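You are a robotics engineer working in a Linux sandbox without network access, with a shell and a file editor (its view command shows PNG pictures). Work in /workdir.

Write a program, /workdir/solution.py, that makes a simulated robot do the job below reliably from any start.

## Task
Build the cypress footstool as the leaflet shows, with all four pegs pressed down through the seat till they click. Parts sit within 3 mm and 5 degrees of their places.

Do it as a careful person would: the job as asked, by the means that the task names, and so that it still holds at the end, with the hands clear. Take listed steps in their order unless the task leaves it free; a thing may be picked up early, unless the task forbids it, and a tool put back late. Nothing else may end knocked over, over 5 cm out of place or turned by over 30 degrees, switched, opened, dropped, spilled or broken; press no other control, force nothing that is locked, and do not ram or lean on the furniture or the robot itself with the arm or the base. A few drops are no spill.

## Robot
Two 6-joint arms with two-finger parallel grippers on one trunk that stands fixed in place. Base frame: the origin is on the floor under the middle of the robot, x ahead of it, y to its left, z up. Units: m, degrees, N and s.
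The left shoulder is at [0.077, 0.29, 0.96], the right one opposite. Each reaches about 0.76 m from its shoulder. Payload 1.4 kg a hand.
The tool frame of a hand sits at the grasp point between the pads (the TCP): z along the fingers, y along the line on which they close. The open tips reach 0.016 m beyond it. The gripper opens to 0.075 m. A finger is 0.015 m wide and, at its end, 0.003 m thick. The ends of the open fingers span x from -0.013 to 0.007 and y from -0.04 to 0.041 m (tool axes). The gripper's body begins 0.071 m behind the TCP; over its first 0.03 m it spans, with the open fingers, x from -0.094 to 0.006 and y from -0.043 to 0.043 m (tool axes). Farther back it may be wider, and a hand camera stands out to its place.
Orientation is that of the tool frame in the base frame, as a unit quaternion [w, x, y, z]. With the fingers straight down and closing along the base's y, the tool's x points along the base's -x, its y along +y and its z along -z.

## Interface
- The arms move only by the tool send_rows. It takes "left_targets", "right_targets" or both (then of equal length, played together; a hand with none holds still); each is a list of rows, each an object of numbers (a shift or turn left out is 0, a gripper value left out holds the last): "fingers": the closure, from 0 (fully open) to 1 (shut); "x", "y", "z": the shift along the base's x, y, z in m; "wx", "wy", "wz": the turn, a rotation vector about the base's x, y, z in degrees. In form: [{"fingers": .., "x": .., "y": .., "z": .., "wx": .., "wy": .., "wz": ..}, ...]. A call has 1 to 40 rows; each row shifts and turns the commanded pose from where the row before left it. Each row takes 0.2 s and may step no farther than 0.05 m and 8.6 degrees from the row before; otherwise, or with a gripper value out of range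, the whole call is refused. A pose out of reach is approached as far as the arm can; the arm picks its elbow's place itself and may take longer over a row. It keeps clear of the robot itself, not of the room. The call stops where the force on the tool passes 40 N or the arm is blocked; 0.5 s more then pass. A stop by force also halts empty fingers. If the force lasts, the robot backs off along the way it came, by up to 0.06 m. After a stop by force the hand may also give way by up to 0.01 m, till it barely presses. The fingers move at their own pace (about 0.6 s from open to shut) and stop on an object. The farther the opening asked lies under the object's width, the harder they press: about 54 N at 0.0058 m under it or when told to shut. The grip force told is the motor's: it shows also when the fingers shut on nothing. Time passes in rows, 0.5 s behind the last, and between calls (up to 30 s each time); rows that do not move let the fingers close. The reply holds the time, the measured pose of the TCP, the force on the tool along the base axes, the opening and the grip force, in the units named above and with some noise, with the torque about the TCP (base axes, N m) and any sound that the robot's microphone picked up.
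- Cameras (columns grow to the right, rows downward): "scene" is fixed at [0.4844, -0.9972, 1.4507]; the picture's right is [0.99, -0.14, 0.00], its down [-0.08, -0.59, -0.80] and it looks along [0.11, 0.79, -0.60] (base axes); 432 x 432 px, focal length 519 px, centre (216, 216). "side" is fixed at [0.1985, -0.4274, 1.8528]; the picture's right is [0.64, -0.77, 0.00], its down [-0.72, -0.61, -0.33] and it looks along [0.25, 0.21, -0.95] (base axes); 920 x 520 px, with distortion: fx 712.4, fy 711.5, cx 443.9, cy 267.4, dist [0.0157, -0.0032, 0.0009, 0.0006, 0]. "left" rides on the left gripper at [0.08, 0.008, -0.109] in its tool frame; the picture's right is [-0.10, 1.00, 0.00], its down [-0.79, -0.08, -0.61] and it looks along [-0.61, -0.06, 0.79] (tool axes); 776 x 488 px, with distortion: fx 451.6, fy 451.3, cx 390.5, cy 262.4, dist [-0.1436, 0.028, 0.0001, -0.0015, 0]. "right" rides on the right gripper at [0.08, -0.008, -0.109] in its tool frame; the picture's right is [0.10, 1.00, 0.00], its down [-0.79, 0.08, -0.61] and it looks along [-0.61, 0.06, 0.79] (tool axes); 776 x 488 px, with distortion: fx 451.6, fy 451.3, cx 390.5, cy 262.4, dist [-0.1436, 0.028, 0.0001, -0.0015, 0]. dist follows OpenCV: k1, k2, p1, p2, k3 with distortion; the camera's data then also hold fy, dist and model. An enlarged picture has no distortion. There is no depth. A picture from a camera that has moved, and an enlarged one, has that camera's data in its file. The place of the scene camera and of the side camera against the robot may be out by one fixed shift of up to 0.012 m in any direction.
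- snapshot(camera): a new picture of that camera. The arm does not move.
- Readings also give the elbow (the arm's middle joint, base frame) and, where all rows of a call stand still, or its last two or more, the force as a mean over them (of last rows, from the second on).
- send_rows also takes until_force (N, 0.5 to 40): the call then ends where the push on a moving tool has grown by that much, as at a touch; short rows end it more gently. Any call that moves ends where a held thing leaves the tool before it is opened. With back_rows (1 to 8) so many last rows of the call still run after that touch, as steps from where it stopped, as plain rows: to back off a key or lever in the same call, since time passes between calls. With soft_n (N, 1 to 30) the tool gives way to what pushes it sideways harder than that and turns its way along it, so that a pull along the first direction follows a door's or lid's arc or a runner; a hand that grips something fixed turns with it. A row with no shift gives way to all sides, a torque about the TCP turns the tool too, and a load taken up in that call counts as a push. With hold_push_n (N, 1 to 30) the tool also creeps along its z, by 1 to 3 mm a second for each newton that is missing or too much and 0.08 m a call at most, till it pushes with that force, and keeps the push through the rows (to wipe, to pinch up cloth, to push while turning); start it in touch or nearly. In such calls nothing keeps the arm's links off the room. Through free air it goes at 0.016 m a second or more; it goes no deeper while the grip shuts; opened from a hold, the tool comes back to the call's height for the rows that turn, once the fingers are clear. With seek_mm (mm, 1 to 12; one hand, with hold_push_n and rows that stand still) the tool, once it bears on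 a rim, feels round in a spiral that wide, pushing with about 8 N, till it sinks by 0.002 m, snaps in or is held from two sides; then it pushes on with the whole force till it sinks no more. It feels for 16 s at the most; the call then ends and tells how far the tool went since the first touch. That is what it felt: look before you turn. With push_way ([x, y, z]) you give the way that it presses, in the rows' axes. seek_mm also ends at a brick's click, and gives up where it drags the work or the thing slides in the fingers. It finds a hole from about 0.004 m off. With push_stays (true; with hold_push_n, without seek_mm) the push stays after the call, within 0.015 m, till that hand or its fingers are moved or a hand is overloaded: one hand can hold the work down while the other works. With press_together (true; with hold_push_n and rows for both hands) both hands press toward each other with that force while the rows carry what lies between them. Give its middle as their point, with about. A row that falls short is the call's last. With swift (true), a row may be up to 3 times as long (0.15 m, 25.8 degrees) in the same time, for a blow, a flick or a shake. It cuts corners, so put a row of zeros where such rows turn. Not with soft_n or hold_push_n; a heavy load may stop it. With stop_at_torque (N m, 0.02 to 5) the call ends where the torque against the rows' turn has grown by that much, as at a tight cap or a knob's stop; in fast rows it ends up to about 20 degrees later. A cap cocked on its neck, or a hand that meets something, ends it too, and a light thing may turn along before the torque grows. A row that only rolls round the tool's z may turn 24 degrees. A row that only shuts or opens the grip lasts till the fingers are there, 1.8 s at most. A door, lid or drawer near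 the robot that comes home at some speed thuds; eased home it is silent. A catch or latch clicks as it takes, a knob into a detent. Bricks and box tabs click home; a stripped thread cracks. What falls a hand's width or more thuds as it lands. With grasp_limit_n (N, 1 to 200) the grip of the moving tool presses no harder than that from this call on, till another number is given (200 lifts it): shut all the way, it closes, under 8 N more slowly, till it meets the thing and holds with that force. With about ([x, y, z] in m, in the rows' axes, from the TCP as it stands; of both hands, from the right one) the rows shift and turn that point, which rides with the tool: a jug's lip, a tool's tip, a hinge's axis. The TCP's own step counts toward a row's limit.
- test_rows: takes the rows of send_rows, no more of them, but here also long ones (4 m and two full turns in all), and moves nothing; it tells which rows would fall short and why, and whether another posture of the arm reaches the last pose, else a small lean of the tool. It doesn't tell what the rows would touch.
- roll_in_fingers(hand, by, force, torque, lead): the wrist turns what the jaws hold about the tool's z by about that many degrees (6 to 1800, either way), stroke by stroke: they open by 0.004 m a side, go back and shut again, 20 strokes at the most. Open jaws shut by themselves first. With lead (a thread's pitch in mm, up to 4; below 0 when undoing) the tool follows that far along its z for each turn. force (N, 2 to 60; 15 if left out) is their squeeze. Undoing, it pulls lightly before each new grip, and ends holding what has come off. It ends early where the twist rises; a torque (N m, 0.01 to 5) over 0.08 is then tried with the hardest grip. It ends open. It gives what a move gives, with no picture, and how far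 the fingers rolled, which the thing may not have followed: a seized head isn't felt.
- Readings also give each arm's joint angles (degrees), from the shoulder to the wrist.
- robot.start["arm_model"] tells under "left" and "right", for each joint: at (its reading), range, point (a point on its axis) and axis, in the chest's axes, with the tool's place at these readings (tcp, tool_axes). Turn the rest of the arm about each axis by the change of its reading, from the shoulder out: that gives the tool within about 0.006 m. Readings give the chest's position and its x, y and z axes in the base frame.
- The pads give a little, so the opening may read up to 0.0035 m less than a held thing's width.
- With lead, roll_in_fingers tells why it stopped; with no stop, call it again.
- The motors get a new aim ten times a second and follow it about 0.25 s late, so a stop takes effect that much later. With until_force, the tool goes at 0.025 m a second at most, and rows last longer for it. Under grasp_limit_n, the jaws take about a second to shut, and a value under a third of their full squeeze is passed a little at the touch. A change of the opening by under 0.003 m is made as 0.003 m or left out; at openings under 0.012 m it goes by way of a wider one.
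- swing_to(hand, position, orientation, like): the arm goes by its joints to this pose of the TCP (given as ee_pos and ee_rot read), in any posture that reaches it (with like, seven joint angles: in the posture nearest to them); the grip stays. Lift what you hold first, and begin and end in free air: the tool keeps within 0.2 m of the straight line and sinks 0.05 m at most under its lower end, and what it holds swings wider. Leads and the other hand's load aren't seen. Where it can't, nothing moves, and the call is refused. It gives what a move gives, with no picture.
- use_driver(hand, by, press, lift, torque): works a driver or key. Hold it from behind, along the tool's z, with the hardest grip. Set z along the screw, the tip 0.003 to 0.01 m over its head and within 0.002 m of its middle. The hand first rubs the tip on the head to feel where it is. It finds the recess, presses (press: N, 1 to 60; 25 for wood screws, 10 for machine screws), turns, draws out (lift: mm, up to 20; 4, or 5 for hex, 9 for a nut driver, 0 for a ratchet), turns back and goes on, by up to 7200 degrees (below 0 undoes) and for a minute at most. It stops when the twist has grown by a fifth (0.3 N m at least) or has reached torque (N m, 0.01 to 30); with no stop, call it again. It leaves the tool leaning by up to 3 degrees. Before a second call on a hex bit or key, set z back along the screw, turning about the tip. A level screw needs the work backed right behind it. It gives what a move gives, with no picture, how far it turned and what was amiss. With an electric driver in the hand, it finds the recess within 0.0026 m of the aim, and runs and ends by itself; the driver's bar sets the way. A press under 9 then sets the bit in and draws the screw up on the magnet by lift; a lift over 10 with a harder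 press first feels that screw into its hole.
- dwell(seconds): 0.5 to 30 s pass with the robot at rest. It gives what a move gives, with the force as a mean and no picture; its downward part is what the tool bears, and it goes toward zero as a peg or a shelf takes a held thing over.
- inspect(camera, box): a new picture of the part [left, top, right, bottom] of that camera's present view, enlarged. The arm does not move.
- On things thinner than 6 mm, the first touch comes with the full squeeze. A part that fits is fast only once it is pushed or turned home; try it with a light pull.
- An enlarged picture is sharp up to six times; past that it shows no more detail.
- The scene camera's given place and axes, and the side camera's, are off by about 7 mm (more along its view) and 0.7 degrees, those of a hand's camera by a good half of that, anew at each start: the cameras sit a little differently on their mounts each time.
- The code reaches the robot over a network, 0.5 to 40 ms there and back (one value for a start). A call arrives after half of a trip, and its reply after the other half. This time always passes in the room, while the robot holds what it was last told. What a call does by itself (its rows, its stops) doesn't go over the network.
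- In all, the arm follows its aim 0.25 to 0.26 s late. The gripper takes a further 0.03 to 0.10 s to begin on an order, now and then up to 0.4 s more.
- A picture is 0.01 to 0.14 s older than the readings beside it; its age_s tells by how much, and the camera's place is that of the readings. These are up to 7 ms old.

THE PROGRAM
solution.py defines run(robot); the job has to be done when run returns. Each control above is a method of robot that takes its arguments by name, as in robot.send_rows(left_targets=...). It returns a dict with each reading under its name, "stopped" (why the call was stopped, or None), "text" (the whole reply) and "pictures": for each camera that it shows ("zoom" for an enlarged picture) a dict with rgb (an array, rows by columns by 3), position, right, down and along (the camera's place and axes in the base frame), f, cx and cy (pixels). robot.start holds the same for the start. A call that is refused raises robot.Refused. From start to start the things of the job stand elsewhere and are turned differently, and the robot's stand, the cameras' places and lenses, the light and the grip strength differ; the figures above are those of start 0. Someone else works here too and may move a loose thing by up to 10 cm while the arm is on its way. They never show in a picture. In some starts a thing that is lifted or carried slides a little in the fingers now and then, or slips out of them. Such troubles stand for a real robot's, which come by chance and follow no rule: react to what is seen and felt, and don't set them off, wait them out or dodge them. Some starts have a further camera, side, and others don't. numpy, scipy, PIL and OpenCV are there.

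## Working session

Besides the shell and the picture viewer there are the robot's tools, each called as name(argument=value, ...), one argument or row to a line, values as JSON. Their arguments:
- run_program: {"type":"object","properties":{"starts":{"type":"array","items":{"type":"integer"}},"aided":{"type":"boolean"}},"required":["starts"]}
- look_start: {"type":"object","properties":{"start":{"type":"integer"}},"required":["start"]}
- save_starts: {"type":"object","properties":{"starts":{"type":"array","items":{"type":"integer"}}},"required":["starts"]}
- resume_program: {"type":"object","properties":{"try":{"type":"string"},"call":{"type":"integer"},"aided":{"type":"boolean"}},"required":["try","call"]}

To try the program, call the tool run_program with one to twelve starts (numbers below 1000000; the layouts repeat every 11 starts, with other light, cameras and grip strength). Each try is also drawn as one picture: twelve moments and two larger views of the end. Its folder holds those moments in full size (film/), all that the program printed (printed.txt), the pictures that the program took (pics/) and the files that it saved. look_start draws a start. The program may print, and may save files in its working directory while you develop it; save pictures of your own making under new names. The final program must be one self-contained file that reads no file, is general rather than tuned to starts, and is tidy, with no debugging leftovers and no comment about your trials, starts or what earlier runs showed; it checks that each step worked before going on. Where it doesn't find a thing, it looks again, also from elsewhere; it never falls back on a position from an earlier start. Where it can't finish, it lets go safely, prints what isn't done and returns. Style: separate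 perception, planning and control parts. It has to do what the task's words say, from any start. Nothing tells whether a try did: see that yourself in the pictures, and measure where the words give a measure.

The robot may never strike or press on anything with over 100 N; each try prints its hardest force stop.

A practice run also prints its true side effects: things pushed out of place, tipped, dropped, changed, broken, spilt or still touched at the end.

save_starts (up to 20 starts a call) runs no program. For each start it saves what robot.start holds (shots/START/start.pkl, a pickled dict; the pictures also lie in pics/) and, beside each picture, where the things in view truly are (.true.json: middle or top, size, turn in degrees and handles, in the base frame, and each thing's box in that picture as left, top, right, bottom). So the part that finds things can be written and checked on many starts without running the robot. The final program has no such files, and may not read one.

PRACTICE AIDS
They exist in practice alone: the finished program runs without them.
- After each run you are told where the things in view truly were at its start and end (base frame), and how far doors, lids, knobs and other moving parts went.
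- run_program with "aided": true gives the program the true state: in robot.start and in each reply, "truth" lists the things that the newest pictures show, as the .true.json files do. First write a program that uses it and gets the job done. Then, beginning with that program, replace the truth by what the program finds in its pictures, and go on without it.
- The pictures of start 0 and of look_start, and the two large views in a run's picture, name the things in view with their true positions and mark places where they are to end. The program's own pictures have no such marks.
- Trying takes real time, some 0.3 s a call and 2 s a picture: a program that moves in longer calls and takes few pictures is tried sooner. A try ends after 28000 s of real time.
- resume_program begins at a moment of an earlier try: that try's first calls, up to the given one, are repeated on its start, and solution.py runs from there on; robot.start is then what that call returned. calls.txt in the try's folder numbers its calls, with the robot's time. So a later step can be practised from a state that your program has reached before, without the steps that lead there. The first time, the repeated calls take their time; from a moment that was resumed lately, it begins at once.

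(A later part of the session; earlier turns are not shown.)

```bash
cd /workdir && cat src/g2_moves.py
```

```text
# ======================================================================================
# Planning, second part: where to build, and which hand takes what where.
# A layout maps bodies to poses; a site is the pose of the finished stool.
# ======================================================================================

STOOL_ROOM = Shape([(STOOL.low, STOOL.high)])
PEG_STARTED = 0.011  # how deep a peg is put into its hole before it is let go
PEG_POSES = np.array([upright(0, 0, PEG_LONG / 2 - PEG_STARTED, yaw) @ pose(turn(X, flip)) for yaw in range(0, 360, 15) for flip in (0, 180)])
LEG_FIT, PART_FIT = (0.0014, 0.8), (0.0025, 2.0)  # m and degrees by which the second leg and other boards may be off
LIFT = 0.022
RISE = {LEG: LIFT, RAIL: 0.064, SEAT: 0.02, PEG: 0.028}  # how far above its place in the stool a part is first brought
LEAST_CLEARANCE, EASY_CLEARANCE = 0.001, 0.012
HAND_OVER = 1.2  # the cost of putting a thing down and taking it again


@dataclass
class Step:
    """A part that still has to go into the stool, with the places (in the stool's frame) that would do."""

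    body: Body
    places: list

    def goals(self, site):
        """Pairs of a place's number and a pose of the part there."""
        ways = PEG_POSES if self.body.shape is PEG else [np.eye(4), HALF_TURN]
        return [(k, site @ place @ way) for k, place in enumerate(self.places) for way in ways]


@dataclass
class Move:
    """One arm takes a body to a goal: into the stool if place is given, else to a spot on the table."""

    arm: Arm
    body: Body
    grip: Grip
    goal: np.ndarray
    cost: float
    place: np.ndarray = None


@dataclass
class Drag:
    """One arm hooks its shut fingers into a slot of the seat and draws it over the table."""

    arm: Arm
    body: Body
    hook: np.ndarray  # the tool in the seat's frame
    pull: np.ndarray  # in the seat's frame
    goal: np.ndarray
    cost: float


@dataclass
class Press:
    """One arm pushes a peg home with its shut fingers."""

    arm: Arm
    body: Body
    rotation: np.ndarray
    tip: np.ndarray  # the point of the tool that bears on the peg


class NoPlan(Exception):
    pass


def standing(layout, *without):
    return [(body.shape, where) for body, where in layout.items() if body not in without]


def crowding(clearance):
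    return np.inf if clearance < LEAST_CLEARANCE else 0.5 * max(0.0, 1 - clearance / EASY_CLEARANCE)


@cache
def grip_tables(shape):
    grips = GRIPS[shape]
    return (np.array([grip.tool for grip in grips]), np.array([grip.hover(np.eye(4)) for grip in grips]),
            np.array([grip.cost for grip in grips]))


def grip_reach(arm, shape, poses, rise):
    """For each pose of a part and each grip, the cost of reaching it there, over it and lifted."""
    tools, hovers, _ = grip_tables(shape)
    poses = np.asarray(poses)
    costs = np.full((len(poses), len(tools)), np.inf)
    at, grip = np.nonzero(poses[:, 2, :3] @ tools[:, :3, 2].T < -0.6)
    worst = np.zeros(len(at))
    for frames, lift in ((tools, rise), (hovers, 0.0), (tools, 0.0)):
        reached = poses[at] @ frames[grip]
        reached[:, 2, 3] += lift
        worst = np.maximum(worst, reach_costs(arm, reached))
        at, grip, worst = (column[np.isfinite(worst)] for column in (at, grip, worst))
    costs[at, grip] = worst
    return costs


def grip_crowding(arm, grip, where, obstacles):
    return crowding(arm_clearance(arm, [where @ grip.tool, grip.hover(where)], grip.opening, obstacles))


def press_costs(sites):
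    """The cost of the holes that lie too far out for a hand to press from straight above."""
    holes = (sites[:, None] @ HOLE_PLACES)[..., :2, 3]
    stretch = np.hypot(holes[..., 0] - SWING_AXIS[0], np.abs(holes[..., 1]) - SWING_AXIS[1])
    return 12 * (stretch - 0.48).clip(0).sum(1)


def cheapest(costs, extra, tries=60):
    """The index and sum for which costs plus a slowly computed extra is least; (None, infinity) if there is none."""
    best, least = None, np.inf
    for flat in np.argsort(costs, axis=None)[:tries]:
        index = np.unravel_index(flat, costs.shape)
        if costs[index] >= least:
            break
        total = costs[index] + extra(*index)
        if total < least:
            best, least = index, total
    return best, least


def footprints(shape, poses):
    """Points over the outline of a part, on the table, for each of its poses."""
    poses, shares = np.asarray(poses), np.linspace(0, 1, 12)[:, None]
    loops = shape.corners[[[0, 1, 3, 2, 0], [0, 1, 5, 4, 0], [0, 2, 6, 4, 0]]]
    outlines = np.array([np.vstack([a + shares * (b - a) for a, b in zip(loop, loop[1:])]) for loop in loops])
    points = spread_over(poses, outlines[np.abs(poses[:, 2, :3]).argmax(1)])
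    points[..., 2] = TABLE + 0.004
    return points


def floor_gaps(shape, poses, obstacles):
    """How far a part at each pose stands from the nearest of the obstacles."""
    poses = np.asarray(poses)
    gaps = clearances(footprints(shape, poses), obstacles).min(1)
    for other, where in obstacles:
        if other is PEG:
            local = np.einsum("nij,ni->nj", poses[:, :3, :3], where[:3, 3] - poses[:, :3, 3])
            gaps[((local > shape.low - 0.01) & (local < shape.high + 0.01)).all(1)] = 0
    return gaps


class Planner:
    def __init__(self, arms, table):
        self.arms, self.table = arms, table
        self.spots = {}

    def choose_site(self, layout, parts):
        """The site that needs the fewest and easiest moves, and the legs in the order in which to place them."""
        legs, rail, seat, pegs = parts
        grid = itertools.product(np.arange(0.3, 0.58, 0.02), np.arange(-0.4, 0.41, 0.025), range(0, 180, 15))
        sites = [upright(x, y, TABLE, yaw) for x, y, yaw in grid]
        sites += [layout[leg] @ place for leg in legs if layout[leg][2, 2] > 0.99 for place in LEG_PLACES]
        sites = np.array(sites)
        fixtures = [(body.shape, where) for body, where in layout.items() if body.shape not in GRIPS]
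        sites = sites[self.table.holds(footprints(STOOL, sites), 0.005) & (floor_gaps(STOOL, sites, fixtures) > 0.015)]
        ranked = self._rank(layout, parts, sites)
        outcomes = []
        for site, order in ranked[:30]:
            steps = [Step(leg, [place]) for leg, place in order] + [Step(rail, [RAIL_PLACE]), Step(seat, [SEAT_PLACE])]
            steps = [step for step in steps if not is_at(layout[step.body], site @ step.places[0], *LEG_FIT)]
            try:
                moves = list(self.plan(layout, site, steps + [Step(peg, HOLE_PLACES) for peg in pegs]))
            except NoPlan:
                continue
            outcomes.append((sum(move.cost for move in moves) + press_costs(site[None])[0], site, order))
            if len(outcomes) == 5:
                break
        if not outcomes:
            raise NoPlan("there is no place to build that the arms can serve")
        return min(outcomes, key=lambda outcome: outcome[0])[1:]

    def _rank(self, layout, parts, sites):
        """Sites that differ from each other, with the legs' places, by a rough cost that looks at reach alone."""
        legs, rail, seat, pegs = parts
        holes = np.stack([[grip_reach(arm, PEG, (sites[:, None] @ hole @ PEG_POSES[::2]).reshape(-1, 4, 4), RISE[PEG])
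                           .reshape(len(sites), -1).min(1) for arm in self.arms] for hole in HOLE_PLACES])
        served = np.isfinite(holes.min(1)).all(0)
        sites, holes = sites[served], holes[..., served]
        if len(sites) == 0:
            return []
        takes = [[self._taking(arm, layout, peg, slanted=True).min() for arm in self.arms] for peg in pegs]
        takes = np.minimum(takes, HAND_OVER + 0.2)
        costs = press_costs(sites)
        costs += np.min([sum((holes[k] + take[:, None]).min(0) for k, take in zip(order, takes))
                        for order in itertools.permutations(range(4), len(pegs))], 0)

        def rough(body, place):
            takes = np.array([self._taking(arm, layout, body) for arm in self.arms])
            puts = np.array([np.minimum(*[grip_reach(arm, body.shape, sites @ place @ way, RISE[body.shape])
                                          for way in (np.eye(4), HALF_TURN)]) for arm in self.arms])
            puts = puts + grip_tables(body.shape)[2]
            cost = np.minimum((puts + takes[:, None]).min((0, 2)), puts.min((0, 2)) + min(takes.min(), 1.0) + HAND_OVER) + 1
            return np.where([is_at(layout[body], site @ place, *LEG_FIT) for site in sites] if body in legs else False, 0, cost)

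        by_leg = np.array([[rough(leg, place) for place in LEG_PLACES] for leg in legs])
        pairings = np.array([by_leg[0, 0] + by_leg[1, 1], by_leg[0, 1] + by_leg[1, 0]])
        costs += pairings.min(0) + rough(rail, RAIL_PLACE) + rough(seat, SEAT_PLACE)
        for body in [rail, seat, *pegs]:
            costs += HAND_OVER * (floor_gaps(STOOL, sites, [(body.shape, layout[body])]) < 0.015)
        ranked = []
        for k in np.argsort(costs):
            if not np.isfinite(costs[k]) or len(ranked) == 30:
                break
            if all(norm(sites[k, :2, 3] - site[:2, 3]) > 0.035 or abs(wrap(yaw_of(sites[k]) - yaw_of(site), 180)) > 20 for site, _ in ranked):
                order = list(zip(legs, LEG_PLACES[::-1] if pairings[:, k].argmin() else LEG_PLACES))
                ranked.append((sites[k], sorted(order, key=lambda pair: norm((layout[pair[0]] - sites[k] @ pair[1])[:2, 3]))))
        return ranked

    def plan(self, layout, site, steps):
        """Yields the moves that finish the stool: first those that make room, then the steps in their order."""
        layout, steps = dict(layout), list(steps)
        for k, step in enumerate(steps):
            if self._in_the_way(layout, site, step.body, steps[:k]):
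                yield from self._done(layout, self._set_aside(layout, site, step, steps[:k]))
        while steps:
            choices = [(step, self._direct(layout, site, step)) for step in (steps if steps[0].body.shape is PEG else steps[:1])]
            for step, move in sorted(choices, key=lambda pair: pair[1].cost if pair[1] else np.inf):
                for _ in range(3):
                    cost = move.cost if move else np.inf
                    if cost < 1.4 + HAND_OVER or not (detour := self._detour(layout, site, step, [], cost)):
                        break
                    yield from self._done(layout, detour)
                    move = self._direct(layout, site, step)
                if move:
                    break
            else:
                raise NoPlan(f"no hand can bring the {NAMES[step.body.shape]} to its place")
            yield from self._done(layout, [move])
            steps = [Step(other.body, [place for place in other.places if place is not move.place]) for other in steps if other is not step]

    def uncover(self, layout, stool, step):
        """A move of the pegged stool to where a peg that lies under it or against it can be put in."""
        spots, reach = self._spots(STOOL, False)
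        takes = np.array([self._taking(arm, layout, stool) for arm in self.arms]) + grip_tables(STOOL)[2]
        costs = reach + takes[:, None]
        away = np.linalg.norm(spots[:, :2, 3] - layout[stool][:2, 3], axis=1) + 0.1 * (1 - spots[:, :3, 0] @ layout[stool][:3, 0])
        free = (floor_gaps(STOOL, spots, standing(layout, stool)) > 0.02) & np.isfinite(costs).any((0, 2))
        for spot in sorted(np.flatnonzero(free), key=lambda spot: away[spot])[:60:3]:
            try:
                list(self.plan({**layout, stool: spots[spot]}, spots[spot], [step]))
                self.plan_press({**layout, stool: spots[spot]}, step.body, spots[spot] @ step.places[0])
            except NoPlan:
                continue
            arm, grip = np.unravel_index(costs[:, spot].argmin(), costs[:, spot].shape)
            if np.isfinite(grip_crowding(self.arms[arm], GRIPS[STOOL][grip], spots[spot], standing(layout, stool))):
                return Move(self.arms[arm], stool, GRIPS[STOOL][grip], spots[spot], costs[arm, spot, grip])
        raise NoPlan("a peg lies where no hand can take it")

    def plan_press(self, layout, peg, hole):
        """The way to press a peg home that is the most upright and loads the wrist the least."""
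        options = []
        for arm, facing, lean in itertools.product(self.arms, range(0, 360, 15), (0, 6, 12, 18, 24, 30, -8)):
            rotation, tip = pointing(facing, lean), np.array([0.0045 * np.clip(lean / 10, -1, 1), 0, FINGER_REACH])
            tools = np.array([pose(rotation, carry(hole, Z * height) - rotation @ tip) for height in (0.0, PEG_LONG)])
            cost = reach_costs(arm, tools).max() + abs(lean) / 40
            if np.isfinite(cost):
                joints = arm.solve(tools[0])
                cost += norm(joint_give(arm.hand, joints, tip, -4 * Z)[3:]) + np.abs(joints - arm.joints).sum() / 900
            options.append((cost, tools, Press(arm, peg, rotation, tip)))
        obstacles = standing(layout, peg)
        best, _ = cheapest(np.array([option[0] for option in options]),
                           lambda k: crowding(arm_clearance(options[k][2].arm, raised(options[k][1], 0.016), 0.0, obstacles)))
        if best is None:
            raise NoPlan("no hand can press a peg home")
        return options[best[0]][2]

    @staticmethod
    def _done(layout, moves):
        for move in moves:
            yield move
            layout[move.body] = move.goal

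    @staticmethod
    def _built(site, steps):
        """The parts that these steps will have added to the stool."""
        return [(step.body.shape, site @ step.places[0]) for step in steps if step.body.shape is not PEG]

    def _in_the_way(self, layout, site, body, earlier):
        """Whether a body lies where earlier steps put their parts, or could not be taken once they have."""
        built = self._built(site, earlier)
        if not built:
            return False
        shadows = [(shape, pose(where[:3, :3], (*where[:2, 3], TABLE))) for shape, where in built]
        if floor_gaps(body.shape, [layout[body]], shadows)[0] < 0.008:
            return True
        later = {other: where for other, where in layout.items() if other.shape not in GRIPS or other is body}
        return all(np.isinf(self._taking(arm, later, body, built)).all() for arm in self.arms) and \
            any(np.isfinite(self._taking(arm, later, body)).any() for arm in self.arms)

    def _taking(self, arm, layout, body, more=(), slanted=False):
        """For each grip, the cost of taking a body from where it is."""
        grips, where = GRIPS[body.shape], layout[body]
        costs = grip_reach(arm, body.shape, [where], LIFT)[0]
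        obstacles = standing(layout, body) + list(more)
        if body.shape is PEG and where[2, 3] > TABLE + PEG_THICK:
            where = raised(where, 0.008)
        for k in np.flatnonzero(np.isfinite(costs)):
            upends = abs(grips[k].tool[2, 2]) > 0.6
            costs[k] += grip_crowding(arm, grips[k], where, obstacles) if upends or not slanted else np.inf
        return costs

    def _direct(self, layout, site, step):
        """The best move that takes a part straight into the stool, if there is one."""
        body, grips = step.body, GRIPS[step.body.shape]
        numbers, goals = zip(*step.goals(site))
        obstacles = standing(layout, body)
        puts = np.array([grip_reach(arm, body.shape, goals, RISE[body.shape]) for arm in self.arms])
        takes = np.array([self._taking(arm, layout, body) if np.isfinite(put).any() else put[0] for arm, put in zip(self.arms, puts)])
        costs = puts + takes[:, None] + grip_tables(body.shape)[2] + 1
        best, cost = cheapest(costs, lambda arm, goal, grip: grip_crowding(self.arms[arm], grips[grip], goals[goal], obstacles))
        return best and Move(self.arms[best[0]], body, grips[best[2]], goals[best[1]], cost, step.places[numbers[best[1]]])

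    def _set_aside(self, layout, site, step, earlier):
        moves = self._detour(layout, site, step, self._built(site, earlier), np.inf)
        if not moves:
            raise NoPlan(f"the {NAMES[step.body.shape]} cannot be moved out of the way")
        return moves

    def _spots(self, shape, fallen):
        """Poses on the table at which a part may be put down, and what each grip costs each arm there."""
        if (shape, fallen) not in self.spots:
            rests = [turn(Y, 90)] if shape is PEG else [np.eye(3)]
            rests += [turn(axis, angle) for axis in ([Y] if shape is LEG else [X, Y]) for angle in (90, -90)] * fallen
            rests = [shift(*-(rest @ shape.middle) * [1, 1, 0]) @ levelled(shape, pose(rest)) for rest in rests]
            grid = itertools.product(np.arange(0.28, 0.62, 0.025), np.arange(-0.45, 0.46, 0.03 + 0.015 * fallen), range(0, 360, 20))
            spots = (np.array([upright(x, y, 0, yaw) for x, y, yaw in grid])[:, None] @ np.array(rests)).reshape(-1, 4, 4)
            spots = spots[self.table.holds(footprints(shape, spots), 0.03 if shape is PEG else 0.01)]
            self.spots[shape, fallen] = spots, np.array([grip_reach(arm, shape, spots, LIFT) for arm in self.arms])
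        return self.spots[shape, fallen]

    def _detour(self, layout, site, step, built, limit):
        """Moves that leave a part where a hand can take it straight into the stool, once these parts are built."""
        body, grips = step.body, GRIPS[step.body.shape]
        grip_costs = grip_tables(body.shape)[2]
        takes = np.array([self._taking(arm, layout, body) for arm in self.arms]) + grip_costs / 2
        if body.shape is SEAT and np.isinf(takes).all():
            return self._draw_near(layout, site, step, built)
        goals = [goal for _, goal in step.goals(site)]
        puts = np.array([grip_reach(arm, body.shape, goals, RISE[body.shape]).min(0) for arm in self.arms]) + grip_costs
        fallen = body.shape is not PEG and layout[body][2, 2] < 0.9
        spots, reach = self._spots(body.shape, fallen)
        others = standing(layout, body)
        usable = np.flatnonzero(np.isfinite(reach + takes[:, None]).any((0, 2)) & np.isfinite(reach + puts[:, None]).any((0, 2)) | fallen)
        gaps = floor_gaps(body.shape, spots[usable], others + [(STOOL_ROOM, site)])
        spots, reach, gaps = spots[usable[gaps > 0.015]], reach[:, usable[gaps > 0.015]], gaps[gaps > 0.015]
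        if len(spots) == 0:
            return []
        for _ in range(2 * fallen):
            onward = (reach + puts[:, None]).min((0, 2)) + HAND_OVER
            puts = np.minimum(puts, (reach + onward[:, None]).min(1) + grip_costs / 2)
        downs, ups = reach + takes[:, None], 2 * reach + puts[:, None]
        for options, obstacles in ((ups, others + built), (downs, others)):
            spot, grip = np.nonzero(np.isfinite(options).any(0))
            blocked = clearances(spread_over(spots[spot] @ grip_tables(body.shape)[0][grip], HAND_CORNERS), obstacles).min(1) < 0.012
            options[:, spot[blocked], grip[blocked]] = np.inf
        costs = downs.min((0, 2)) + ups.min((0, 2)) + 12 * np.maximum(0.045 - gaps, 0)
        costs += 0.5 * np.linalg.norm(spots[:, :2, 3] - layout[body][:2, 3], axis=1)
        chosen = {}

        def crowding_at(spot):
            extra = 0
            for options, obstacles, weight in ((ups, others + built, 2), (downs, others, 1)):
                chosen[spot], cost = cheapest(options[:, spot], lambda arm, k: weight * grip_crowding(self.arms[arm], grips[k], spots[spot], obstacles), 6)
                extra += cost - options[:, spot].min()
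                if np.isinf(extra):
                    break
            return extra

        best, cost = cheapest(costs, crowding_at, 40)
        if best is None or cost + HAND_OVER + 1 >= limit:
            return []
        arm, grip = chosen[best[0]]
        return [Move(self.arms[arm], body, grips[grip], spots[best[0]], HAND_OVER + downs[arm, best[0], grip])]

    def _draw_near(self, layout, site, step, built):
        """Moves that drag the seat to where it can be gripped, after taking away the pegs that lie in its way."""
        seat, where = step.body, layout[step.body]
        options = []
        for arm, (hook, way) in itertools.product(self.arms, seat_hooks()):
            for length in (0.06, 0.09, 0.12, 0.15):
                goal = where @ shift(*way * length)
                tools = np.array([where @ hook, shift(z=0.03) @ where @ hook, goal @ hook, shift(z=0.03) @ goal @ hook])
                options.append((reach_costs(arm, tools).max() + 3 * length - hook[2, 2], arm, hook, way * length, goal))
        for cost, arm, hook, pull, goal in sorted((option for option in options if np.isfinite(option[0])), key=lambda option: option[0]):
            if (grip_reach(arm, SEAT, [goal], LIFT)[0] + grip_tables(SEAT)[2]).min() > 0.75:
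                continue
            swept = [(SEAT, between(where, goal, share)) for share in (0.35, 0.7, 1.0)]
            blocking = [body for body in layout if body is not seat and floor_gaps(body.shape, [layout[body]], swept)[0] < 0.006]
            if any(body.shape is not PEG for body in blocking) or floor_gaps(SEAT, [goal], built)[0] < 0.02:
                continue
            if arm_clearance(arm, [where @ hook, goal @ hook], 0.0, standing(layout, seat)) < EASY_CLEARANCE:
                continue
            moves, cleared = [], dict(layout)
            for peg in blocking:
                cleared.update({Body(SEAT, there): there for _, there in swept})
                moves += self._detour(cleared, site, Step(peg, HOLE_PLACES), [(STOOL_ROOM, site)], np.inf)
                cleared.update({move.body: move.goal for move in moves})
            if len(moves) == len(blocking):
                return moves + [Drag(arm, seat, hook, pull, goal, cost)]
        return []


@cache
def seat_hooks():
    """Poses of shut fingers in a slot of the seat, each with a way in which they can draw it."""
    hooks = []
    skin, room = hand_skin(0.0)
    slants = [(lean, 0) for lean in (0, 15, 30, 40)] + [(0, side * roll) for roll in (15, 30, 40) for side in (-1, 1)]
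    for side, facing, (lean, roll) in itertools.product((-1, 1), range(0, 360, 30), slants):
        rotation = pointing(facing, lean, roll)
        tips = skin @ rotation.T
        tips = tips[tips[:, 2] < tips[:, 2].min() + 0.015]
        middle = (tips.min(0) + tips.max(0)) / 2
        for x, way in ((0.0, side * Y), (-0.02, -X), (0.02, X)):
            hook = pose(rotation, (x - middle[0], side * (SLOT_INNER + SLOT_OUTER) / 2 - middle[1], SEAT_THICK - 0.012 - tips[:, 2].min()))
            if rotation[:, 2] @ way < 0.1 and (clearances(carry(hook, skin), [(SEAT, np.eye(4))]) >= room).all():
                hooks.append((hook, way))
    return hooks
```

```bash
cd /workdir && cat src/g1_space.py; cat dev/debug.py dev/plan1.py dev/surv1.py
```

```text
# ======================================================================================
# Planning, first part: room to move, ways through it, and grips.
# ======================================================================================

AMPLE = 0.03  # clearances are not told apart beyond this
RIGHTING = 4.0  # the cost of the grips that serve to stand a fallen board up
LEAST_ROOM, EASY_ROOM = 4.0, 16.0  # degrees to the end of a joint's range


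def clearances(points, obstacles):
    """How far each point is from the nearest of some (shape, pose) pairs, up to twice what is ample."""
    columns = np.ascontiguousarray(points.reshape(-1, 3).T)
    squares = np.full(columns.shape[1], (2 * AMPLE) ** 2)
    if len(obstacles) and len(squares):
        corners = spread_over(np.array([where for _, where in obstacles]), np.array([shape.corners for shape, _ in obstacles]))
        lows, highs = corners.min(1) - 2 * AMPLE, corners.max(1) + 2 * AMPLE
        for k in np.flatnonzero(((lows < columns.max(1)) & (highs > columns.min(1))).all(1)):
            shape, where = obstacles[k]
            near = np.flatnonzero(((columns > lows[k, :, None]) & (columns < highs[k, :, None])).all(0))
            local = where[:3, :3].T @ (columns[:, near] - where[:3, 3:])
            outside = np.maximum(np.maximum(shape.boxes[:, 0, :, None] - local, local - shape.boxes[:, 1, :, None]), 0)
            squares[near] = np.minimum(squares[near], (outside ** 2).sum(1).min(0))
    return np.sqrt(squares).reshape(points.shape[:-1])


@cache
def hand_skin(opening):
    """Points on a hand, in the tool frame, and the room that each needs."""
    groups = [(lump_points(finger_lumps(opening), 0.011), 0.003), (lump_points(palm_lumps(opening), 0.02), 0.007),
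              (lump_points(CAMERA_LUMPS + MOTOR_LUMPS, 0.026), 0.008)]
    return np.vstack([points for points, _ in groups]), np.concatenate([np.full(len(points), room) for points, room in groups])


@cache
def outer_skin(shape):
    return lump_points([box_lump(shape.low, shape.high)], 0.014)


HAND_CORNERS = np.array([(x, side * y, z) for x, y, z in ((0.108, 0.02, -0.107), (0.008, 0.04, -0.058), (-0.096, 0.04, -0.058))
                         for side in (-1, 1)])
ARM_SKINS = {link: lump_points([ARM_LUMPS[link]], 0.05) for link in (2, 3)}
HAND_BLOCK = Shape([[(-0.096, -0.06, -0.2), (0.01, 0.06, FINGER_REACH)], [(0.0, -0.02, -0.14), (0.108, 0.02, -0.107)]])
ARM_BLOCKS = {link: Shape([[corners[0, 0, 0], corners[1, 1, 1]]]) for link, corners in ARM_LUMPS.items()}


def arm_obstacles(arm, joints=None):
    links = arm.links(joints)
    return [(HAND_BLOCK, links[-1])] + [(block, links[link]) for link, block in ARM_BLOCKS.items()]


def link_clearances(links, obstacles):
    """The clearance of the forearm and the wrist, for each of some postures."""
    points = np.concatenate([spread_over(links[link], skin) for link, skin in ARM_SKINS.items()], -2)
    return clearances(points, obstacles).min(-1) - 0.01


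def arm_clearance(arm, tools, opening, obstacles):
    """The least clearance of an arm with its tool at these poses. The fingers may touch the table."""
    skin, room = hand_skin(opening)
    points = spread_over(np.asarray(tools), skin)
    above = np.where(room > 0.005, points[..., 2] - TABLE - room, np.where(points[..., 2] < TABLE - 0.001, -1, AMPLE))
    least = min(np.minimum(clearances(points, obstacles) - room, above).min(), AMPLE)
    return least if least < 0 else min(least, link_clearances(arm.links(arm.solve(tools)), obstacles).min())


def reach_costs(arm, tools):
    """Nothing for poses that the arm reaches with ease, infinite for those that it does not reach."""
    room = arm.room(arm.solve(tools))
    return np.where(room < LEAST_ROOM, np.inf, 0.5 * np.clip(1 - room / EASY_ROOM, 0, 1))


class WayFinder:
    """Finds ways through the joints' space on which an arm keeps clear, and its load stays low over the bare table."""

    def __init__(self, arm, goal, obstacles, table, opening):
        self.arm, self.obstacles, self.table = arm, obstacles, table
        self.skin, self.room = hand_skin(round(opening, 3))
        if arm.load is not None:
            load = carry(arm.in_hand, outer_skin(arm.load.shape))
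            self.skin, self.room = np.vstack([self.skin, load]), np.r_[self.room, np.full(len(load), 0.002)]
        self.ends = np.array([arm.joints, goal])
        self.end_tools = arm.links(self.ends)[-1]
        self.end_gaps = self._clearance(self.ends)

    def search(self):
        """The corners of the way, as joint readings; None if there is none."""
        if self.arm.load is None and self._passable(*self.ends, 0.025):
            return self.ends[1:]
        corners = self._corners()
        for wanted in (0.025, 0.014, 0.006):
            stops = np.vstack([self.ends, corners[self._is_clear(corners, wanted)][:90]])
            costs, passed = self._costs(stops), set()
            for _ in range(150):
                lengths, before = dijkstra(costs, indices=1, return_predecessors=True)
                if np.isinf(lengths[0]):
                    break
                way = [0]
                while way[-1] != 1:
                    way.append(before[way[-1]])
                for first, second in zip(way, way[1:]):
                    if (first, second) not in passed and not self._passable(stops[first], stops[second], wanted):
                        costs[first, second] = costs[second, first] = np.inf
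                        break
                    passed.add((first, second))
                else:
                    return stops[way[1:]]
        return None

    def _corners(self):
        """Joint readings over both ends, and scattered between them."""
        chance, count = np.random.default_rng(len(self.arm.barred)), 300
        over = [raised(tool, height) for height in (0.015, 0.035, 0.07, 0.12, 0.17) for tool in self.end_tools]
        shares = chance.uniform(-0.1, 1.1, (count, 1))
        joints = self.ends[0] + shares.clip(0, 1) * (self.ends[1] - self.ends[0])
        if self.arm.load is None or self.arm.load.shape is PEG:
            joints[:, 3:] += chance.normal(size=(count, 3)) * [12, 5, 15]
        tools = self.arm.links(joints)[-1]
        first, last = self.end_tools[:, :3, 3]
        tools[:, :2, 3] = (first + shares * (last - first))[:, :2] + chance.normal(size=(count, 2)) * chance.uniform(0.01, 0.11, (count, 1))
        tools[:, 2, 3] = np.interp(chance.uniform(size=count) ** 1.5, (0, 1), (min(first[2], last[2]), max(first[2], last[2], 0.95) + 0.1))
        return self.arm.solve(np.vstack([over, tools[np.abs(tools[:, 1, 3]) < 0.58]]))

    def _costs(self, stops):
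        """What each straight stretch costs: its length, weighed by the harm that a slip would do on it."""
        costs = np.linalg.norm((stops[:, None] - stops) * [1, 1, 1, 0.6, 0.6, 0.4], axis=2)
        if self.arm.load is not None:
            first, second = np.triu_indices(len(stops), 1)
            shares = np.array([0.1, 0.3, 0.5, 0.7, 0.9])[:, None, None]
            loads = self.arm.links(stops[first] + shares * (stops[second] - stops[first]))[-1] @ self.arm.in_hand
            points = spread_over(loads, self.arm.load.shape.corners)
            harm = ((points[..., 2].min(-1) - TABLE) / 0.05).clip(0.5, None)
            harm += 4 * sum(~self.table.holds(points, margin) for margin in (-0.01, 0.015, 0.04))
            points[..., 2] = TABLE + 0.01
            shadows = [(shape, pose(where[:3, :3], (*where[:2, 3], TABLE))) for shape, where in self.obstacles if isinstance(shape, Board)]
            harm += 3 * (clearances(np.concatenate([points[..., ::3, :], points.mean(-2, keepdims=True)], -2), shadows).min(-1) < 0.005)
            costs[first, second] *= harm.mean(0)
            costs[second, first] = costs[first, second]
        return costs + 6

    def _clearance(self, joints):
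        links = self.arm.links(joints)
        points = spread_over(links[-1], self.skin)
        gaps = (np.minimum(clearances(points, self.obstacles), points[..., 2] - TABLE) - self.room).min(-1)
        return np.minimum(gaps, link_clearances(links, self.obstacles))

    def _is_clear(self, joints, wanted):
        """Near the ends, no more clearance is asked for than these have."""
        clear = self.arm.room(joints) >= min(1.0, *self.arm.room(self.ends) - 1)
        if clear.any():
            places = self.arm.links(joints[clear])[-1][:, None, :3, 3]
            allowed = (self.end_gaps - 0.002 + 6 * wanted * np.linalg.norm(places - self.end_tools[:, :3, 3], axis=2)).min(1)
            clear[clear] = self._clearance(joints[clear]) >= np.minimum(allowed, wanted)
        return clear

    def _passable(self, first, second, wanted):
        joints = np.linspace(first, second, int(np.abs(second - first).max() / 2) + 3)
        return all(self._is_clear(joints[2::5], wanted)) and all(self._is_clear(joints, wanted))


def camera_aimed(place, target, above_axis=8.0):
    """The tool pose at a place from which its camera has a target a little above the picture's middle."""
    facing = heading(np.subtract(target, place))
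    tool = pose(pointing(facing), place)
    for _ in range(3):
        tool = pose(pointing(facing, angle_between(target - carry(tool, HAND_CAMERA), -Z) + above_axis - CAMERA_LEAN), place)
    return tool


def choose_lookout(arm, target, sight_lines, busy=()):
    """Joint readings at which an idle arm looks at a target, and leaves these lines of sight and these places free."""
    places = [(x, SIDES[arm.hand] * y, z) for x, y in ((0.23, 0.3), (0.25, 0.38), (0.27, 0.47), (0.21, 0.46), (0.18, 0.51))
              for z in (1.0, 1.06, 1.12)]
    tools = [camera_aimed(place, target) for place in places]
    tools += [pose(turn(Z, SIDES[arm.hand] * 20) @ tool[:3, :3], tool[:3, 3]) for tool in tools]
    lines = np.array([np.linspace(*line, 40) for line in sight_lines])
    options = []
    for k, joints in enumerate(arm.solve(tools)):
        if arm.room(joints) >= LEAST_ROOM:
            obstacles = arm_obstacles(arm, joints)
            blocked = (clearances(lines, obstacles).min(1) < 0.015).mean()
            crowding = max([0.0] + [0.3 - norm(tools[k][:3, 3] - place) for place in busy])
            options.append((blocked + 8 * crowding + 0.1 * (k >= len(places)) + np.abs(joints - arm.joints).sum() / 1500, joints))
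    return min(options, key=lambda option: option[0])[1]


def choose_viewpoint(arm, target, obstacles, low=False):
    """Joint readings at which a hand's camera looks closely at a spot on the table; None if there are none."""
    outward = heading(target - [SWING_AXIS[0], SIDES[arm.hand] * SWING_AXIS[1], 0])
    stands = itertools.product((0.06, 0.09), (0.14, 0.18)) if low else itertools.product((0.2, 0.24, 0.16), (0.06, 0.12, 0.18))
    for (height, away), aside in itertools.product(stands, (0, 25, -25, 50, -50, 75, -75)):
        tool = camera_aimed(target + Z * height - away * turn(Z, outward + aside)[:, 0], target)
        if arm.room(arm.solve(tool)) >= LEAST_ROOM and arm_clearance(arm, [tool], FULL_OPENING, obstacles) > 0.02:
            return arm.solve(tool)
    return None


def choose_retreat(arm, obstacles):
    """The pose to which a hand can go straight that leaves the table the farthest below it."""
    tool, options = arm.tool.pose, []
    inward = unit(np.array([SWING_AXIS[0], SIDES[arm.hand] * SWING_AXIS[1], tool[2, 3]]) - tool[:3, 3])
    least = min(arm_clearance(arm, [tool], round(arm.opening, 3), obstacles), 0.008) - 0.002
    for way, length in itertools.product((Z, Z + 0.5 * inward, Z - tool[:3, 2], Z - 0.5 * inward), (0.16, 0.12, 0.08, 0.04)):
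        tools = np.array([shift(*way / way[2] * length * share) @ tool for share in np.linspace(0.1, 1, 10)])
        if tools[-1, 2, 3] < 1.0 and arm.room(arm.solve(tools)).min() > 0:
            if arm_clearance(arm, tools, round(arm.opening, 3), obstacles) >= least:
                options.append((length - 0.01 * norm(way[:2]), tools[-1]))
    return max(options, key=lambda option: option[0], default=(0, tool))[1]


def choose_vantage(arm, body, grip, obstacles):
    """A pose from which to see a peg from above before taking it at a slant; None if the grip needs none or has none."""
    hover = grip.hover(body.pose)
    if body.shape is PEG and hover[2, 0] < -0.4:
        for degrees, height in itertools.product((30, 20, 10), (0.03, 0.015, 0.05)):
            tool = shift(*body.middle + Z * height) @ pose(turn(hover[:3, 1], degrees)) @ shift(*-body.middle) @ hover
            if arm.room(arm.solve(tool)) >= LEAST_ROOM and arm_clearance(arm, [tool], grip.opening, obstacles) > 0.012:
                return tool
    return None


@dataclass
class Grip:
    tool: np.ndarray  # in the part's frame
    width: float
    opening: float
    back_off: float  # along the fingers, till they are well clear of the part
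    cost: float

    def hover(self, where):
        return where @ self.tool @ shift(z=-self.back_off)


def pinches(shape, tip, up, closing, width, opening, depth, leans, cost=0.0):
    """Grips from above with the fingers' lowest corner at tip, this deep under the part's top, camera on either side."""
    grips = []
    for side, lean in itertools.product((1, -1), leans):
        rotation = np.c_[np.cross(side * closing, -up), side * closing, -up] @ turn(Y, -lean)
        place = tip + up * 0.007 * abs(math.sin(math.radians(lean))) - rotation[:, 2] * FINGER_REACH
        awkward = max(lean - 15, -lean, 0) / 70
        grip = Grip(pose(rotation, place), width, opening, (depth + 0.022) / math.cos(math.radians(lean)), cost + awkward)
        skin, room = hand_skin(opening)
        if (clearances(carry(grip.tool, skin), [(shape, np.eye(4))]) >= room).all():
            grips.append(grip)
    return grips


def make_grips():
    leans = (-12, 0, 12, 22, 32, 40)
    leg = pinches(LEG, Z * (LEG_HIGH - 0.046), Z, X, LEG_THICK, 0.055, 0.046, leans)
    for y in (-0.04, 0.04):
        leg += pinches(LEG, Y * y + Z * (LEG_HIGH - 0.034), Z, X, LEG_THICK, 0.055, 0.034, leans, 0.35)
    for side in (-1, 1):
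        horn, width = Y * side * (LEG_WIDE + LEG_NOTCH) / 4 + Z * LEG_HIGH, (LEG_WIDE - LEG_NOTCH) / 2
        for up in (X, -X):
            leg += pinches(LEG, horn - Z * 0.012 - up * 0.008, up, Y, width, 0.07, 0.019, (0, 15, 28), RIGHTING)
            slanted = pinches(LEG, horn - Z * 0.02 - up * 0.008, up, Y, width, 0.07, 0.019, (45,), RIGHTING)
            leg += [grip for grip in slanted if grip.tool[2, 2] < 0]
    leg += [grip for up in (Y, -Y) for grip in pinches(LEG, up * 0.02 + Z * 0.08, up, X, LEG_THICK, 0.055, 0.05, (0, 45), RIGHTING)]
    rail = [grip for up in (Y, -Y) for grip in pinches(RAIL, Z * RAIL_HIGH / 2 - up * 0.007, up, Z, RAIL_HIGH, 0.062, 0.016,
                                                       (0, 15, 28, 45), RIGHTING)]
    for x in (0, -0.025, 0.025, -0.05, 0.05):
        rail += pinches(RAIL, X * x + Z * (RAIL_HIGH - 0.026), Z, Y, RAIL_THICK, 0.05, 0.026, leans, 6 * abs(x))
    seat = []
    for x in (0, -0.012, 0.012, -0.024, 0.024):
        seat += pinches(SEAT, X * x + Z * 0.004, Z, Y, 2 * SLOT_INNER, 0.055, 0.018, leans, 10 * abs(x))
    bottom = X * (PEG_THICK / 2 - 0.0003)
    peg = []
    for opening, cost in ((0.032, 0.0), (0.022, 0.2)):
        peg += pinches(PEG, bottom, -X, Y, PEG_THICK, opening, PEG_THICK, (0, 15, 28), cost)
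        for end in (-1, 1):
            slanted = pinches(PEG, bottom + Z * end * 0.008, -X, Y, PEG_THICK, opening, PEG_THICK, (45,), cost - 0.4)
            peg += [grip for grip in slanted if grip.tool[2, 2] * end < 0]
    peg += pinches(PEG, bottom, -X, Z, PEG_LONG, 0.058, PEG_THICK, (0, 15, 28, 38), 0.4)
    stool = [Grip(SEAT_PLACE @ grip.tool, grip.width, grip.opening, grip.back_off, grip.cost) for grip in seat[:len(seat) // 5]]
    return {LEG: leg, RAIL: rail, SEAT: seat, PEG: peg, STOOL: stool}


GRIPS = make_grips()
# ---- development harness: logs, checkpoints; never part of the final program
import pickle, io, os, time, traceback
SHARED = dict(LEG=LEG, RAIL=RAIL, SEAT=SEAT, BLOCK=BLOCK, PEG=PEG, STOOL=STOOL)
PLACES = LEG_PLACES + HOLE_PLACES + [RAIL_PLACE, SEAT_PLACE]
class Dbg: call = 0; job = None; log = None; truth = None; clock = 0; shot = {}
def say(*a):
    if Dbg.log: print(*a, file=Dbg.log, flush=True)
    else: print(*a)
def f_(v, k=1, d=1): return '[' + ' '.join('%.*f' % (d, x * k) for x in v) + ']'
def fp(T): return '%s y%.1f t%.1f' % (f_(T[:3, 3], 1000), yaw_of(T), angle_between(T[:3, 2], Z))
def plain(o, memo):
    """Object graph -> plain data, so that it loads under changed code."""
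    if isinstance(o, Spy): return ('robot',)
    for k, v in SHARED.items():
        if o is v: return ('shape', k)
    for k, v in enumerate(PLACES):
        if o is v: return ('place', k)
    if isinstance(o, Planner): return ('planner',)
    if isinstance(o, (list, set, tuple)): return (type(o).__name__, [plain(x, memo) for x in o])
    if isinstance(o, dict): return ('dict', [(plain(k, memo), plain(v, memo)) for k, v in o.items()])
    if globals().get(type(o).__name__) is type(o) and hasattr(o, '__dict__'):
        if id(o) in memo: return ('ref', id(o))
        memo[id(o)] = o
        return ('obj', id(o), type(o).__name__, [(k, plain(v, memo)) for k, v in vars(o).items()])
    return ('val', o)
def unplain(p, robot, memo):
    k = p[0]
    if k == 'robot': return robot
    if k == 'shape': return SHARED[p[1]]
    if k == 'place': return PLACES[p[1]]
    if k == 'planner': return None
    if k in ('list', 'set', 'tuple'): return {'list': list, 'set': set, 'tuple': tuple}[k](unplain(x, robot, memo) for x in p[1])
    if k == 'dict': return {unplain(a, robot, memo): unplain(b, robot, memo) for a, b in p[1]}
    if k == 'ref': return memo[p[1]]
    if k == 'obj':
        o = memo[p[1]] = object.__new__(globals()[p[2]])
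        for name, v in p[3]: setattr(o, name, unplain(v, robot, memo))
        return o
    return p[1]
def save_state(name, extra=None):
    os.makedirs('ck', exist_ok=True)
    pickle.dump(plain((Dbg.job, extra), {}), open('ck/%s.pkl' % name, 'wb'))
def load_state(path, robot):
    job, extra = unplain(pickle.load(open(path, 'rb')), robot, {})
    if job.eyes.table is not None: job.planner = Planner(job.arms, job.eyes.table)
    return job, extra
class Spy:
    def __init__(s, robot): s._r = robot; s.start = robot.start; s.Refused = robot.Refused
    def __getattr__(s, name):
        def call(**kw):
            r = getattr(s._r, name)(**kw); Dbg.call += 1; Dbg.clock = r.get('clock', Dbg.clock)
            if 'truth' in r and r['pictures']: Dbg.truth = r['truth']
            for p in r['pictures'].values(): p['call'] = Dbg.call
            if name in ('snapshot', 'inspect'): return r
            hand = next((h for h in SIDES if h + '_targets' in kw), None); line = '%d %.0fs %s' % (Dbg.call, Dbg.clock, name)
            if hand:
                rows = kw[hand + '_targets']; tot = np.array([[w.get(k, 0) for k in ('x', 'y', 'z', 'wx', 'wy', 'wz')] for w in rows]).sum(0)
                arm = next(a for a in Dbg.job.arms if a.hand == hand); now = np.array(r[hand + '_ee_pos'])
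                line = '%d %.0fs %s n%d cmd%s %.1fd got%s F%s w%.1f g%.0f %s' % (Dbg.call, Dbg.clock, hand[0], len(rows), f_(tot[:3], 1000), norm(tot[3:]), f_(now - arm.reading[:3, 3], 1000),
                        f_(r[hand + '_contact_force'], 1, 0), r[hand + '_width'] * 1000, r[hand + '_finger_force'], {k: v for k, v in kw.items() if 'targets' not in k} or '')
            known = ('clock', 'left_', 'right_', 'chest ', 'truth', 'left joints', 'right joints')
            more = [l for l in r['text'].splitlines() if not l.startswith(known + ('stopped',))]
            say('  ', line, 'STOP ' + str(r['stopped']).replace('the force on the tool changed by as much as was asked; the commanded pose now lies on the row\'s line, as far along as the tool got', 'touch')[8:] if r['stopped'] else '', ' | '.join(more)[:300], [k for k in r if not k.startswith(known) and k not in ('stopped', 'text', 'pictures')] or '')
            return r
        return call
def truth_error(body):
    best = None
    for t in Dbg.truth or []:
        if NAMES[body.shape] in t['name']:
            d = body.middle - t['centre']
            if best is None or norm(d) < norm(best[0]): best = d, t
    return best
_view, _track = Eyes.view, Eyes.track
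def view(self, camera, picture=None):
    picture = picture or self.picture(camera); v = _view(self, camera, picture); v.call = picture.get('call'); return v
def track(self, views, focus=(), *more, **kw):
    if Dbg.log: save_state('look%d' % Dbg.call, ([(v.camera, v.call) for v in views], list(focus), more, kw))
    before = {b: b.pose for b in self.bodies}; tools = [a.tool.pose for a in self.arms]; sig = {a: np.sqrt(np.diag(a.tool_doubt())[:3]) for a in self.arms}; t0 = time.process_time()
    out = _track(self, views, focus, *more, **kw)
    text = []
    for b, (share, n) in out.items():
        if b not in focus and share > 0.7: continue
        d, a = difference(before[b], b.pose)
        text.append('%s%s %.2f/%d' % (NAMES[b.shape][0].upper() if b in focus else NAMES[b.shape][0], '*' * any(x.load is b for x in self.arms), share, n) + (' d%s %.1f' % (f_(d, 1000), norm(a)) if b in focus and len(focus) < 4 and norm(d) > 3e-4 else ''))
    say(' look', Dbg.call, ''.join(v.camera.name[0] if v.camera.arm else v.camera.name[1] for v in views), '%.1fs' % (time.process_time() - t0), ' '.join(text), 'tool',
        *['%s%s %.1f s%s' % (a.hand[0], f_(difference(t, a.tool.pose)[0], 1000), distance(t, a.tool.pose)[1], f_(sig[a], 1000, 0)) for a, t in zip(self.arms, tools) if distance(t, a.tool.pose)[0] > 5e-4])
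    return out
Eyes.view, Eyes.track = view, track
def traced(cls, name, describe=lambda *a, **k: ''):
    inner = getattr(cls, name)
    def outer(self, *a, **k):
        say(name, *[x.hand if isinstance(x, Arm) else NAMES[x.shape] + ' ' + fp(x.pose) if isinstance(x, Body) else '' for x in a], describe(self, *a, **k))
        return inner(self, *a, **k)
    setattr(cls, name, outer)
for _n in ('park', 'take', 'let_go', 'put_down', 'fit_in', 'press', 'drag', 'withdraw'):
    if hasattr(Hands, _n): traced(Hands, _n)
for _n in ('survey', 'search'): traced(Job, _n)
_step, _review, _note = Job.step, Job.review, Job.note
def step(self):
    save_state('move%d' % Dbg.call); s = self.progress
    say('== step at call', Dbg.call, '%.0fs' % Dbg.clock, time.strftime('%H:%M:%S'))
    if Dbg.call >= globals().get('LAST_CALL', 1e9) or (s and len(s.built) >= globals().get('LAST_BUILT', 9)): raise SystemExit
    return _step(self)
def review(self):
    try: _review(self)
    finally:
        s = self.progress
        if s:
            back = inverse(s.site); near = [(b, p) for b in self.eyes.bodies + [b for b in s.built if b not in self.eyes.bodies and not s.pressed] for sh, p in [(LEG, LEG_PLACES[0]), (LEG, LEG_PLACES[1]), (RAIL, RAIL_PLACE), (SEAT, SEAT_PLACE)] if b.shape is sh and norm(b.pose[:3, 3] - (s.site @ p)[:3, 3]) < 0.02]
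            say('= site', fp(s.site), 'built', len(s.built), *[NAMES[b.shape] + fp(inverse(p) @ back @ facing_like(b.pose, s.site)) for b, p in near], {k: round(float(peg_depth(p, s.holes()[k])) * 1000, 1) for k, p in s.filling(self.eyes.all(PEG)).items()} or '', s.pressed or '', [NAMES[m] for m in self.eyes.missing()] or '')
def note(self, trouble):
    say('!! TROUBLE at', Dbg.call, trouble, '<', *[f.name for f in traceback.extract_tb(trouble.__traceback__)[2:] if f.name not in ('outer', 'step')])
    if self.troubles >= globals().get('LAST_TROUBLE', 99): raise SystemExit
    _note(self, trouble)
Job.step, Job.review, Job.note = step, review, note
_init = Job.__init__
def init(self, robot): Dbg.job = self; _init(self, robot)
Job.__init__ = init
_run = run
def run(robot):
    Dbg.log = open('log.txt', 'w'); spy = Spy(robot); Dbg.call = 0
    try:
        if 'RESUME' in globals():
            Dbg.call = int(RESUME.rstrip('.pkl').split('move')[-1]); job, _ = load_state(RESUME, spy); Dbg.job = job
            globals().get('resumed', lambda job: None)(job); Job.__new__ = lambda cls, robot: job; Job.__init__ = lambda *a: None; _run(spy)
        else: _run(spy)
    except SystemExit: pass
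    except Exception:
        say(traceback.format_exc()); print(traceback.format_exc()[-400:])
    print('calls', Dbg.call, 'clock', Dbg.clock)
from det1 import *
SH={v:k for k,v in NAMES.items()}
def world_of(i):
    W=pickle.load(open(f'/workdir/dev/world{i}.pkl','rb')); lay={}
    for n,T in W['bodies']: lay[Body(SH[n],T)]=T
    if W['leaflet']: lay[Body(Shape(W['leaflet'][0]),W['leaflet'][1])]=W['leaflet'][1]
    S=pickle.load(open(f'/workdir/shots/{i}/start.pkl','rb')); arms=[Arm(h,S) for h in SIDES]
    for a,e in zip(arms,W['errors']): a.errors=e
    return lay,arms,Table(*W['table'])
def draw(lay,moves,site):
    im=np.full((300,560,3),255,np.uint8)
    def px(p): return (int((0.7-p[1])/0.0025),int((0.9-p[0])/0.0025))
    def poly(sh,T,c): cv2.polylines(im,[np.array([px(q) for q in footprints(sh,[T])[0]])],True,c,1)
    for b,T in lay.items(): poly(b.shape,T,(0,0,0))
    poly(STOOL,site,(0,160,0))
    cur=dict(lay)
    for m in moves:
        c=(255,0,0) if m.arm.hand=='left' else (0,0,255)
        poly(m.body.shape,m.goal,c); cv2.arrowedLine(im,px(cur[m.body][:3,3]),px(m.goal[:3,3]),c,1,tipLength=0.05); cur[m.body]=m.goal
    return im
def describe(m):
    if isinstance(m,Drag): return '%s drag %.1f'%(m.arm.hand[0],m.cost)
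    up=Z if m.body.shape is not PEG else -X
    return '%s %s%s(%d,%.1f)'%(m.arm.hand[0],NAMES[m.body.shape],'' if m.place is not None else '*',round(math.degrees(math.asin(-m.grip.tool[:3,0]@up))),m.cost)
if __name__=='__main__':
  ims=[]
  for i in (map(int,sys.argv[1:]) if len(sys.argv)>1 else range(11)):
    lay,arms,table=world_of(i); P=Planner(arms,table)
    of=lambda sh:[b for b in lay if b.shape is sh]
    parts=(of(LEG),of(RAIL)[0],of(SEAT)[0],of(PEG)); t0=time.time()
    try: site,order=P.choose_site(lay,parts)
    except NoPlan as e: print(i,e,time.time()-t0); continue
    t1=time.time()
    steps=[Step(l,[p]) for l,p in order if not is_at(lay[l],site@p,*LEG_FIT)]+[Step(parts[1],[RAIL_PLACE]),Step(parts[2],[SEAT_PLACE])]+[Step(p,HOLE_PLACES) for p in parts[3]]
    moves=list(P.plan(lay,site,steps))
    print(i,fmt(site)[:-10],'%.1f+%.1fs'%(t1-t0,time.time()-t1),len(moves),'%.1f'%sum(m.cost for m in moves),' '.join(map(describe,moves)))
    ims.append(draw(lay,moves,site))
  mosaic(ims,3,'view/m%s.png'%os.environ.get('M','1'),range(len(ims)),1.0)
from det1 import *
class Fake:
    def __init__(s,D): s.start=D['start']; s.D=D
    def snapshot(s,camera): return {'pictures':{camera:s.D['pics'][camera]}}
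def survey(i,side=True):
    D=pickle.load(open(f'/workdir/runs/005_start{i}/survey.pkl','rb'))
    if not side: del D['start']['pictures']['side']
    R=Fake(D); arms=[Arm(h,R.start) for h in SIDES]; E=Eyes(R,arms)
    for a in arms: a.read(D['read']); E.on_hand[a].calibrate([D['pics'][a.hand],R.start['pictures'][a.hand]])
    views=[E.view(c) for c in E.fixed+list(E.on_hand.values())]
    E.take_stock(views); return E,views
def top_picture(E,views):
    acc=None
    for v in views[::-1]:
        L=LevelMap(v,TABLE,0.003); im=L.read(v.rgb); im[~L.shown]=0
        acc=im if acc is None else np.where(L.shown[...,None],im,acc)
    im=np.ascontiguousarray(acc[::-1,::-1])
    def px(p): return (int((SEARCH_HIGH[1]-p[1])/0.003),int((SEARCH_HIGH[0]-p[0])/0.003))
    for b in E.bodies+[E.leaflet]*(E.leaflet is not None): cv2.polylines(im,[np.array([px(q) for q in footprints(b.shape,[b.pose])[0]])],True,(255,0,255),1)
    cv2.rectangle(im,px(E.table.low),px(E.table.high),(0,255,255),1); return im
if __name__=='__main__':
  ims=[]; side=sys.argv[1]=='1'
  for i in (map(int,sys.argv[2:]) if len(sys.argv)>2 else [*range(11),16]):
    t0=time.time(); E,views=survey(i,side); dt=time.time()-t0; sup=E.track(views); out=[]; errs=[]
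    for b in E.bodies:
        ts=[t for t in truth(i) if NAMES[b.shape] in t['name']]
        d=min([(b.middle-t['centre']) for t in ts],key=norm) if ts else np.zeros(3)
        if ts: errs.append(d)
        out.append('%s%s %.2f/%d'%(NAMES[b.shape][0],'' if norm(d)<0.03 else '!!',*sup.get(b,(0,0))))
    errs=np.array(errs)*1000
    print(i,'%.0fs'%dt,' '.join(out),'MISSING' if E.missing() else '',[NAMES[s] for s in E.missing()] or '','off',errs.mean(0).round(),errs.std(0).round(1),'edge %.3f'%E.table.low[0])
    ims.append(top_picture(E,views))
    pickle.dump(dict(bodies=[(NAMES[b.shape],b.pose) for b in E.bodies],table=(E.table.low,E.table.high),leaflet=E.leaflet and (E.leaflet.shape.boxes,E.leaflet.pose),errors=[a.errors for a in E.arms]),open(f'/workdir/dev/world{i}.pkl','wb')) if side else 0
  mosaic(ims,4,f'view/m{1 if side else 2}.png',range(len(ims)),1.0)
```

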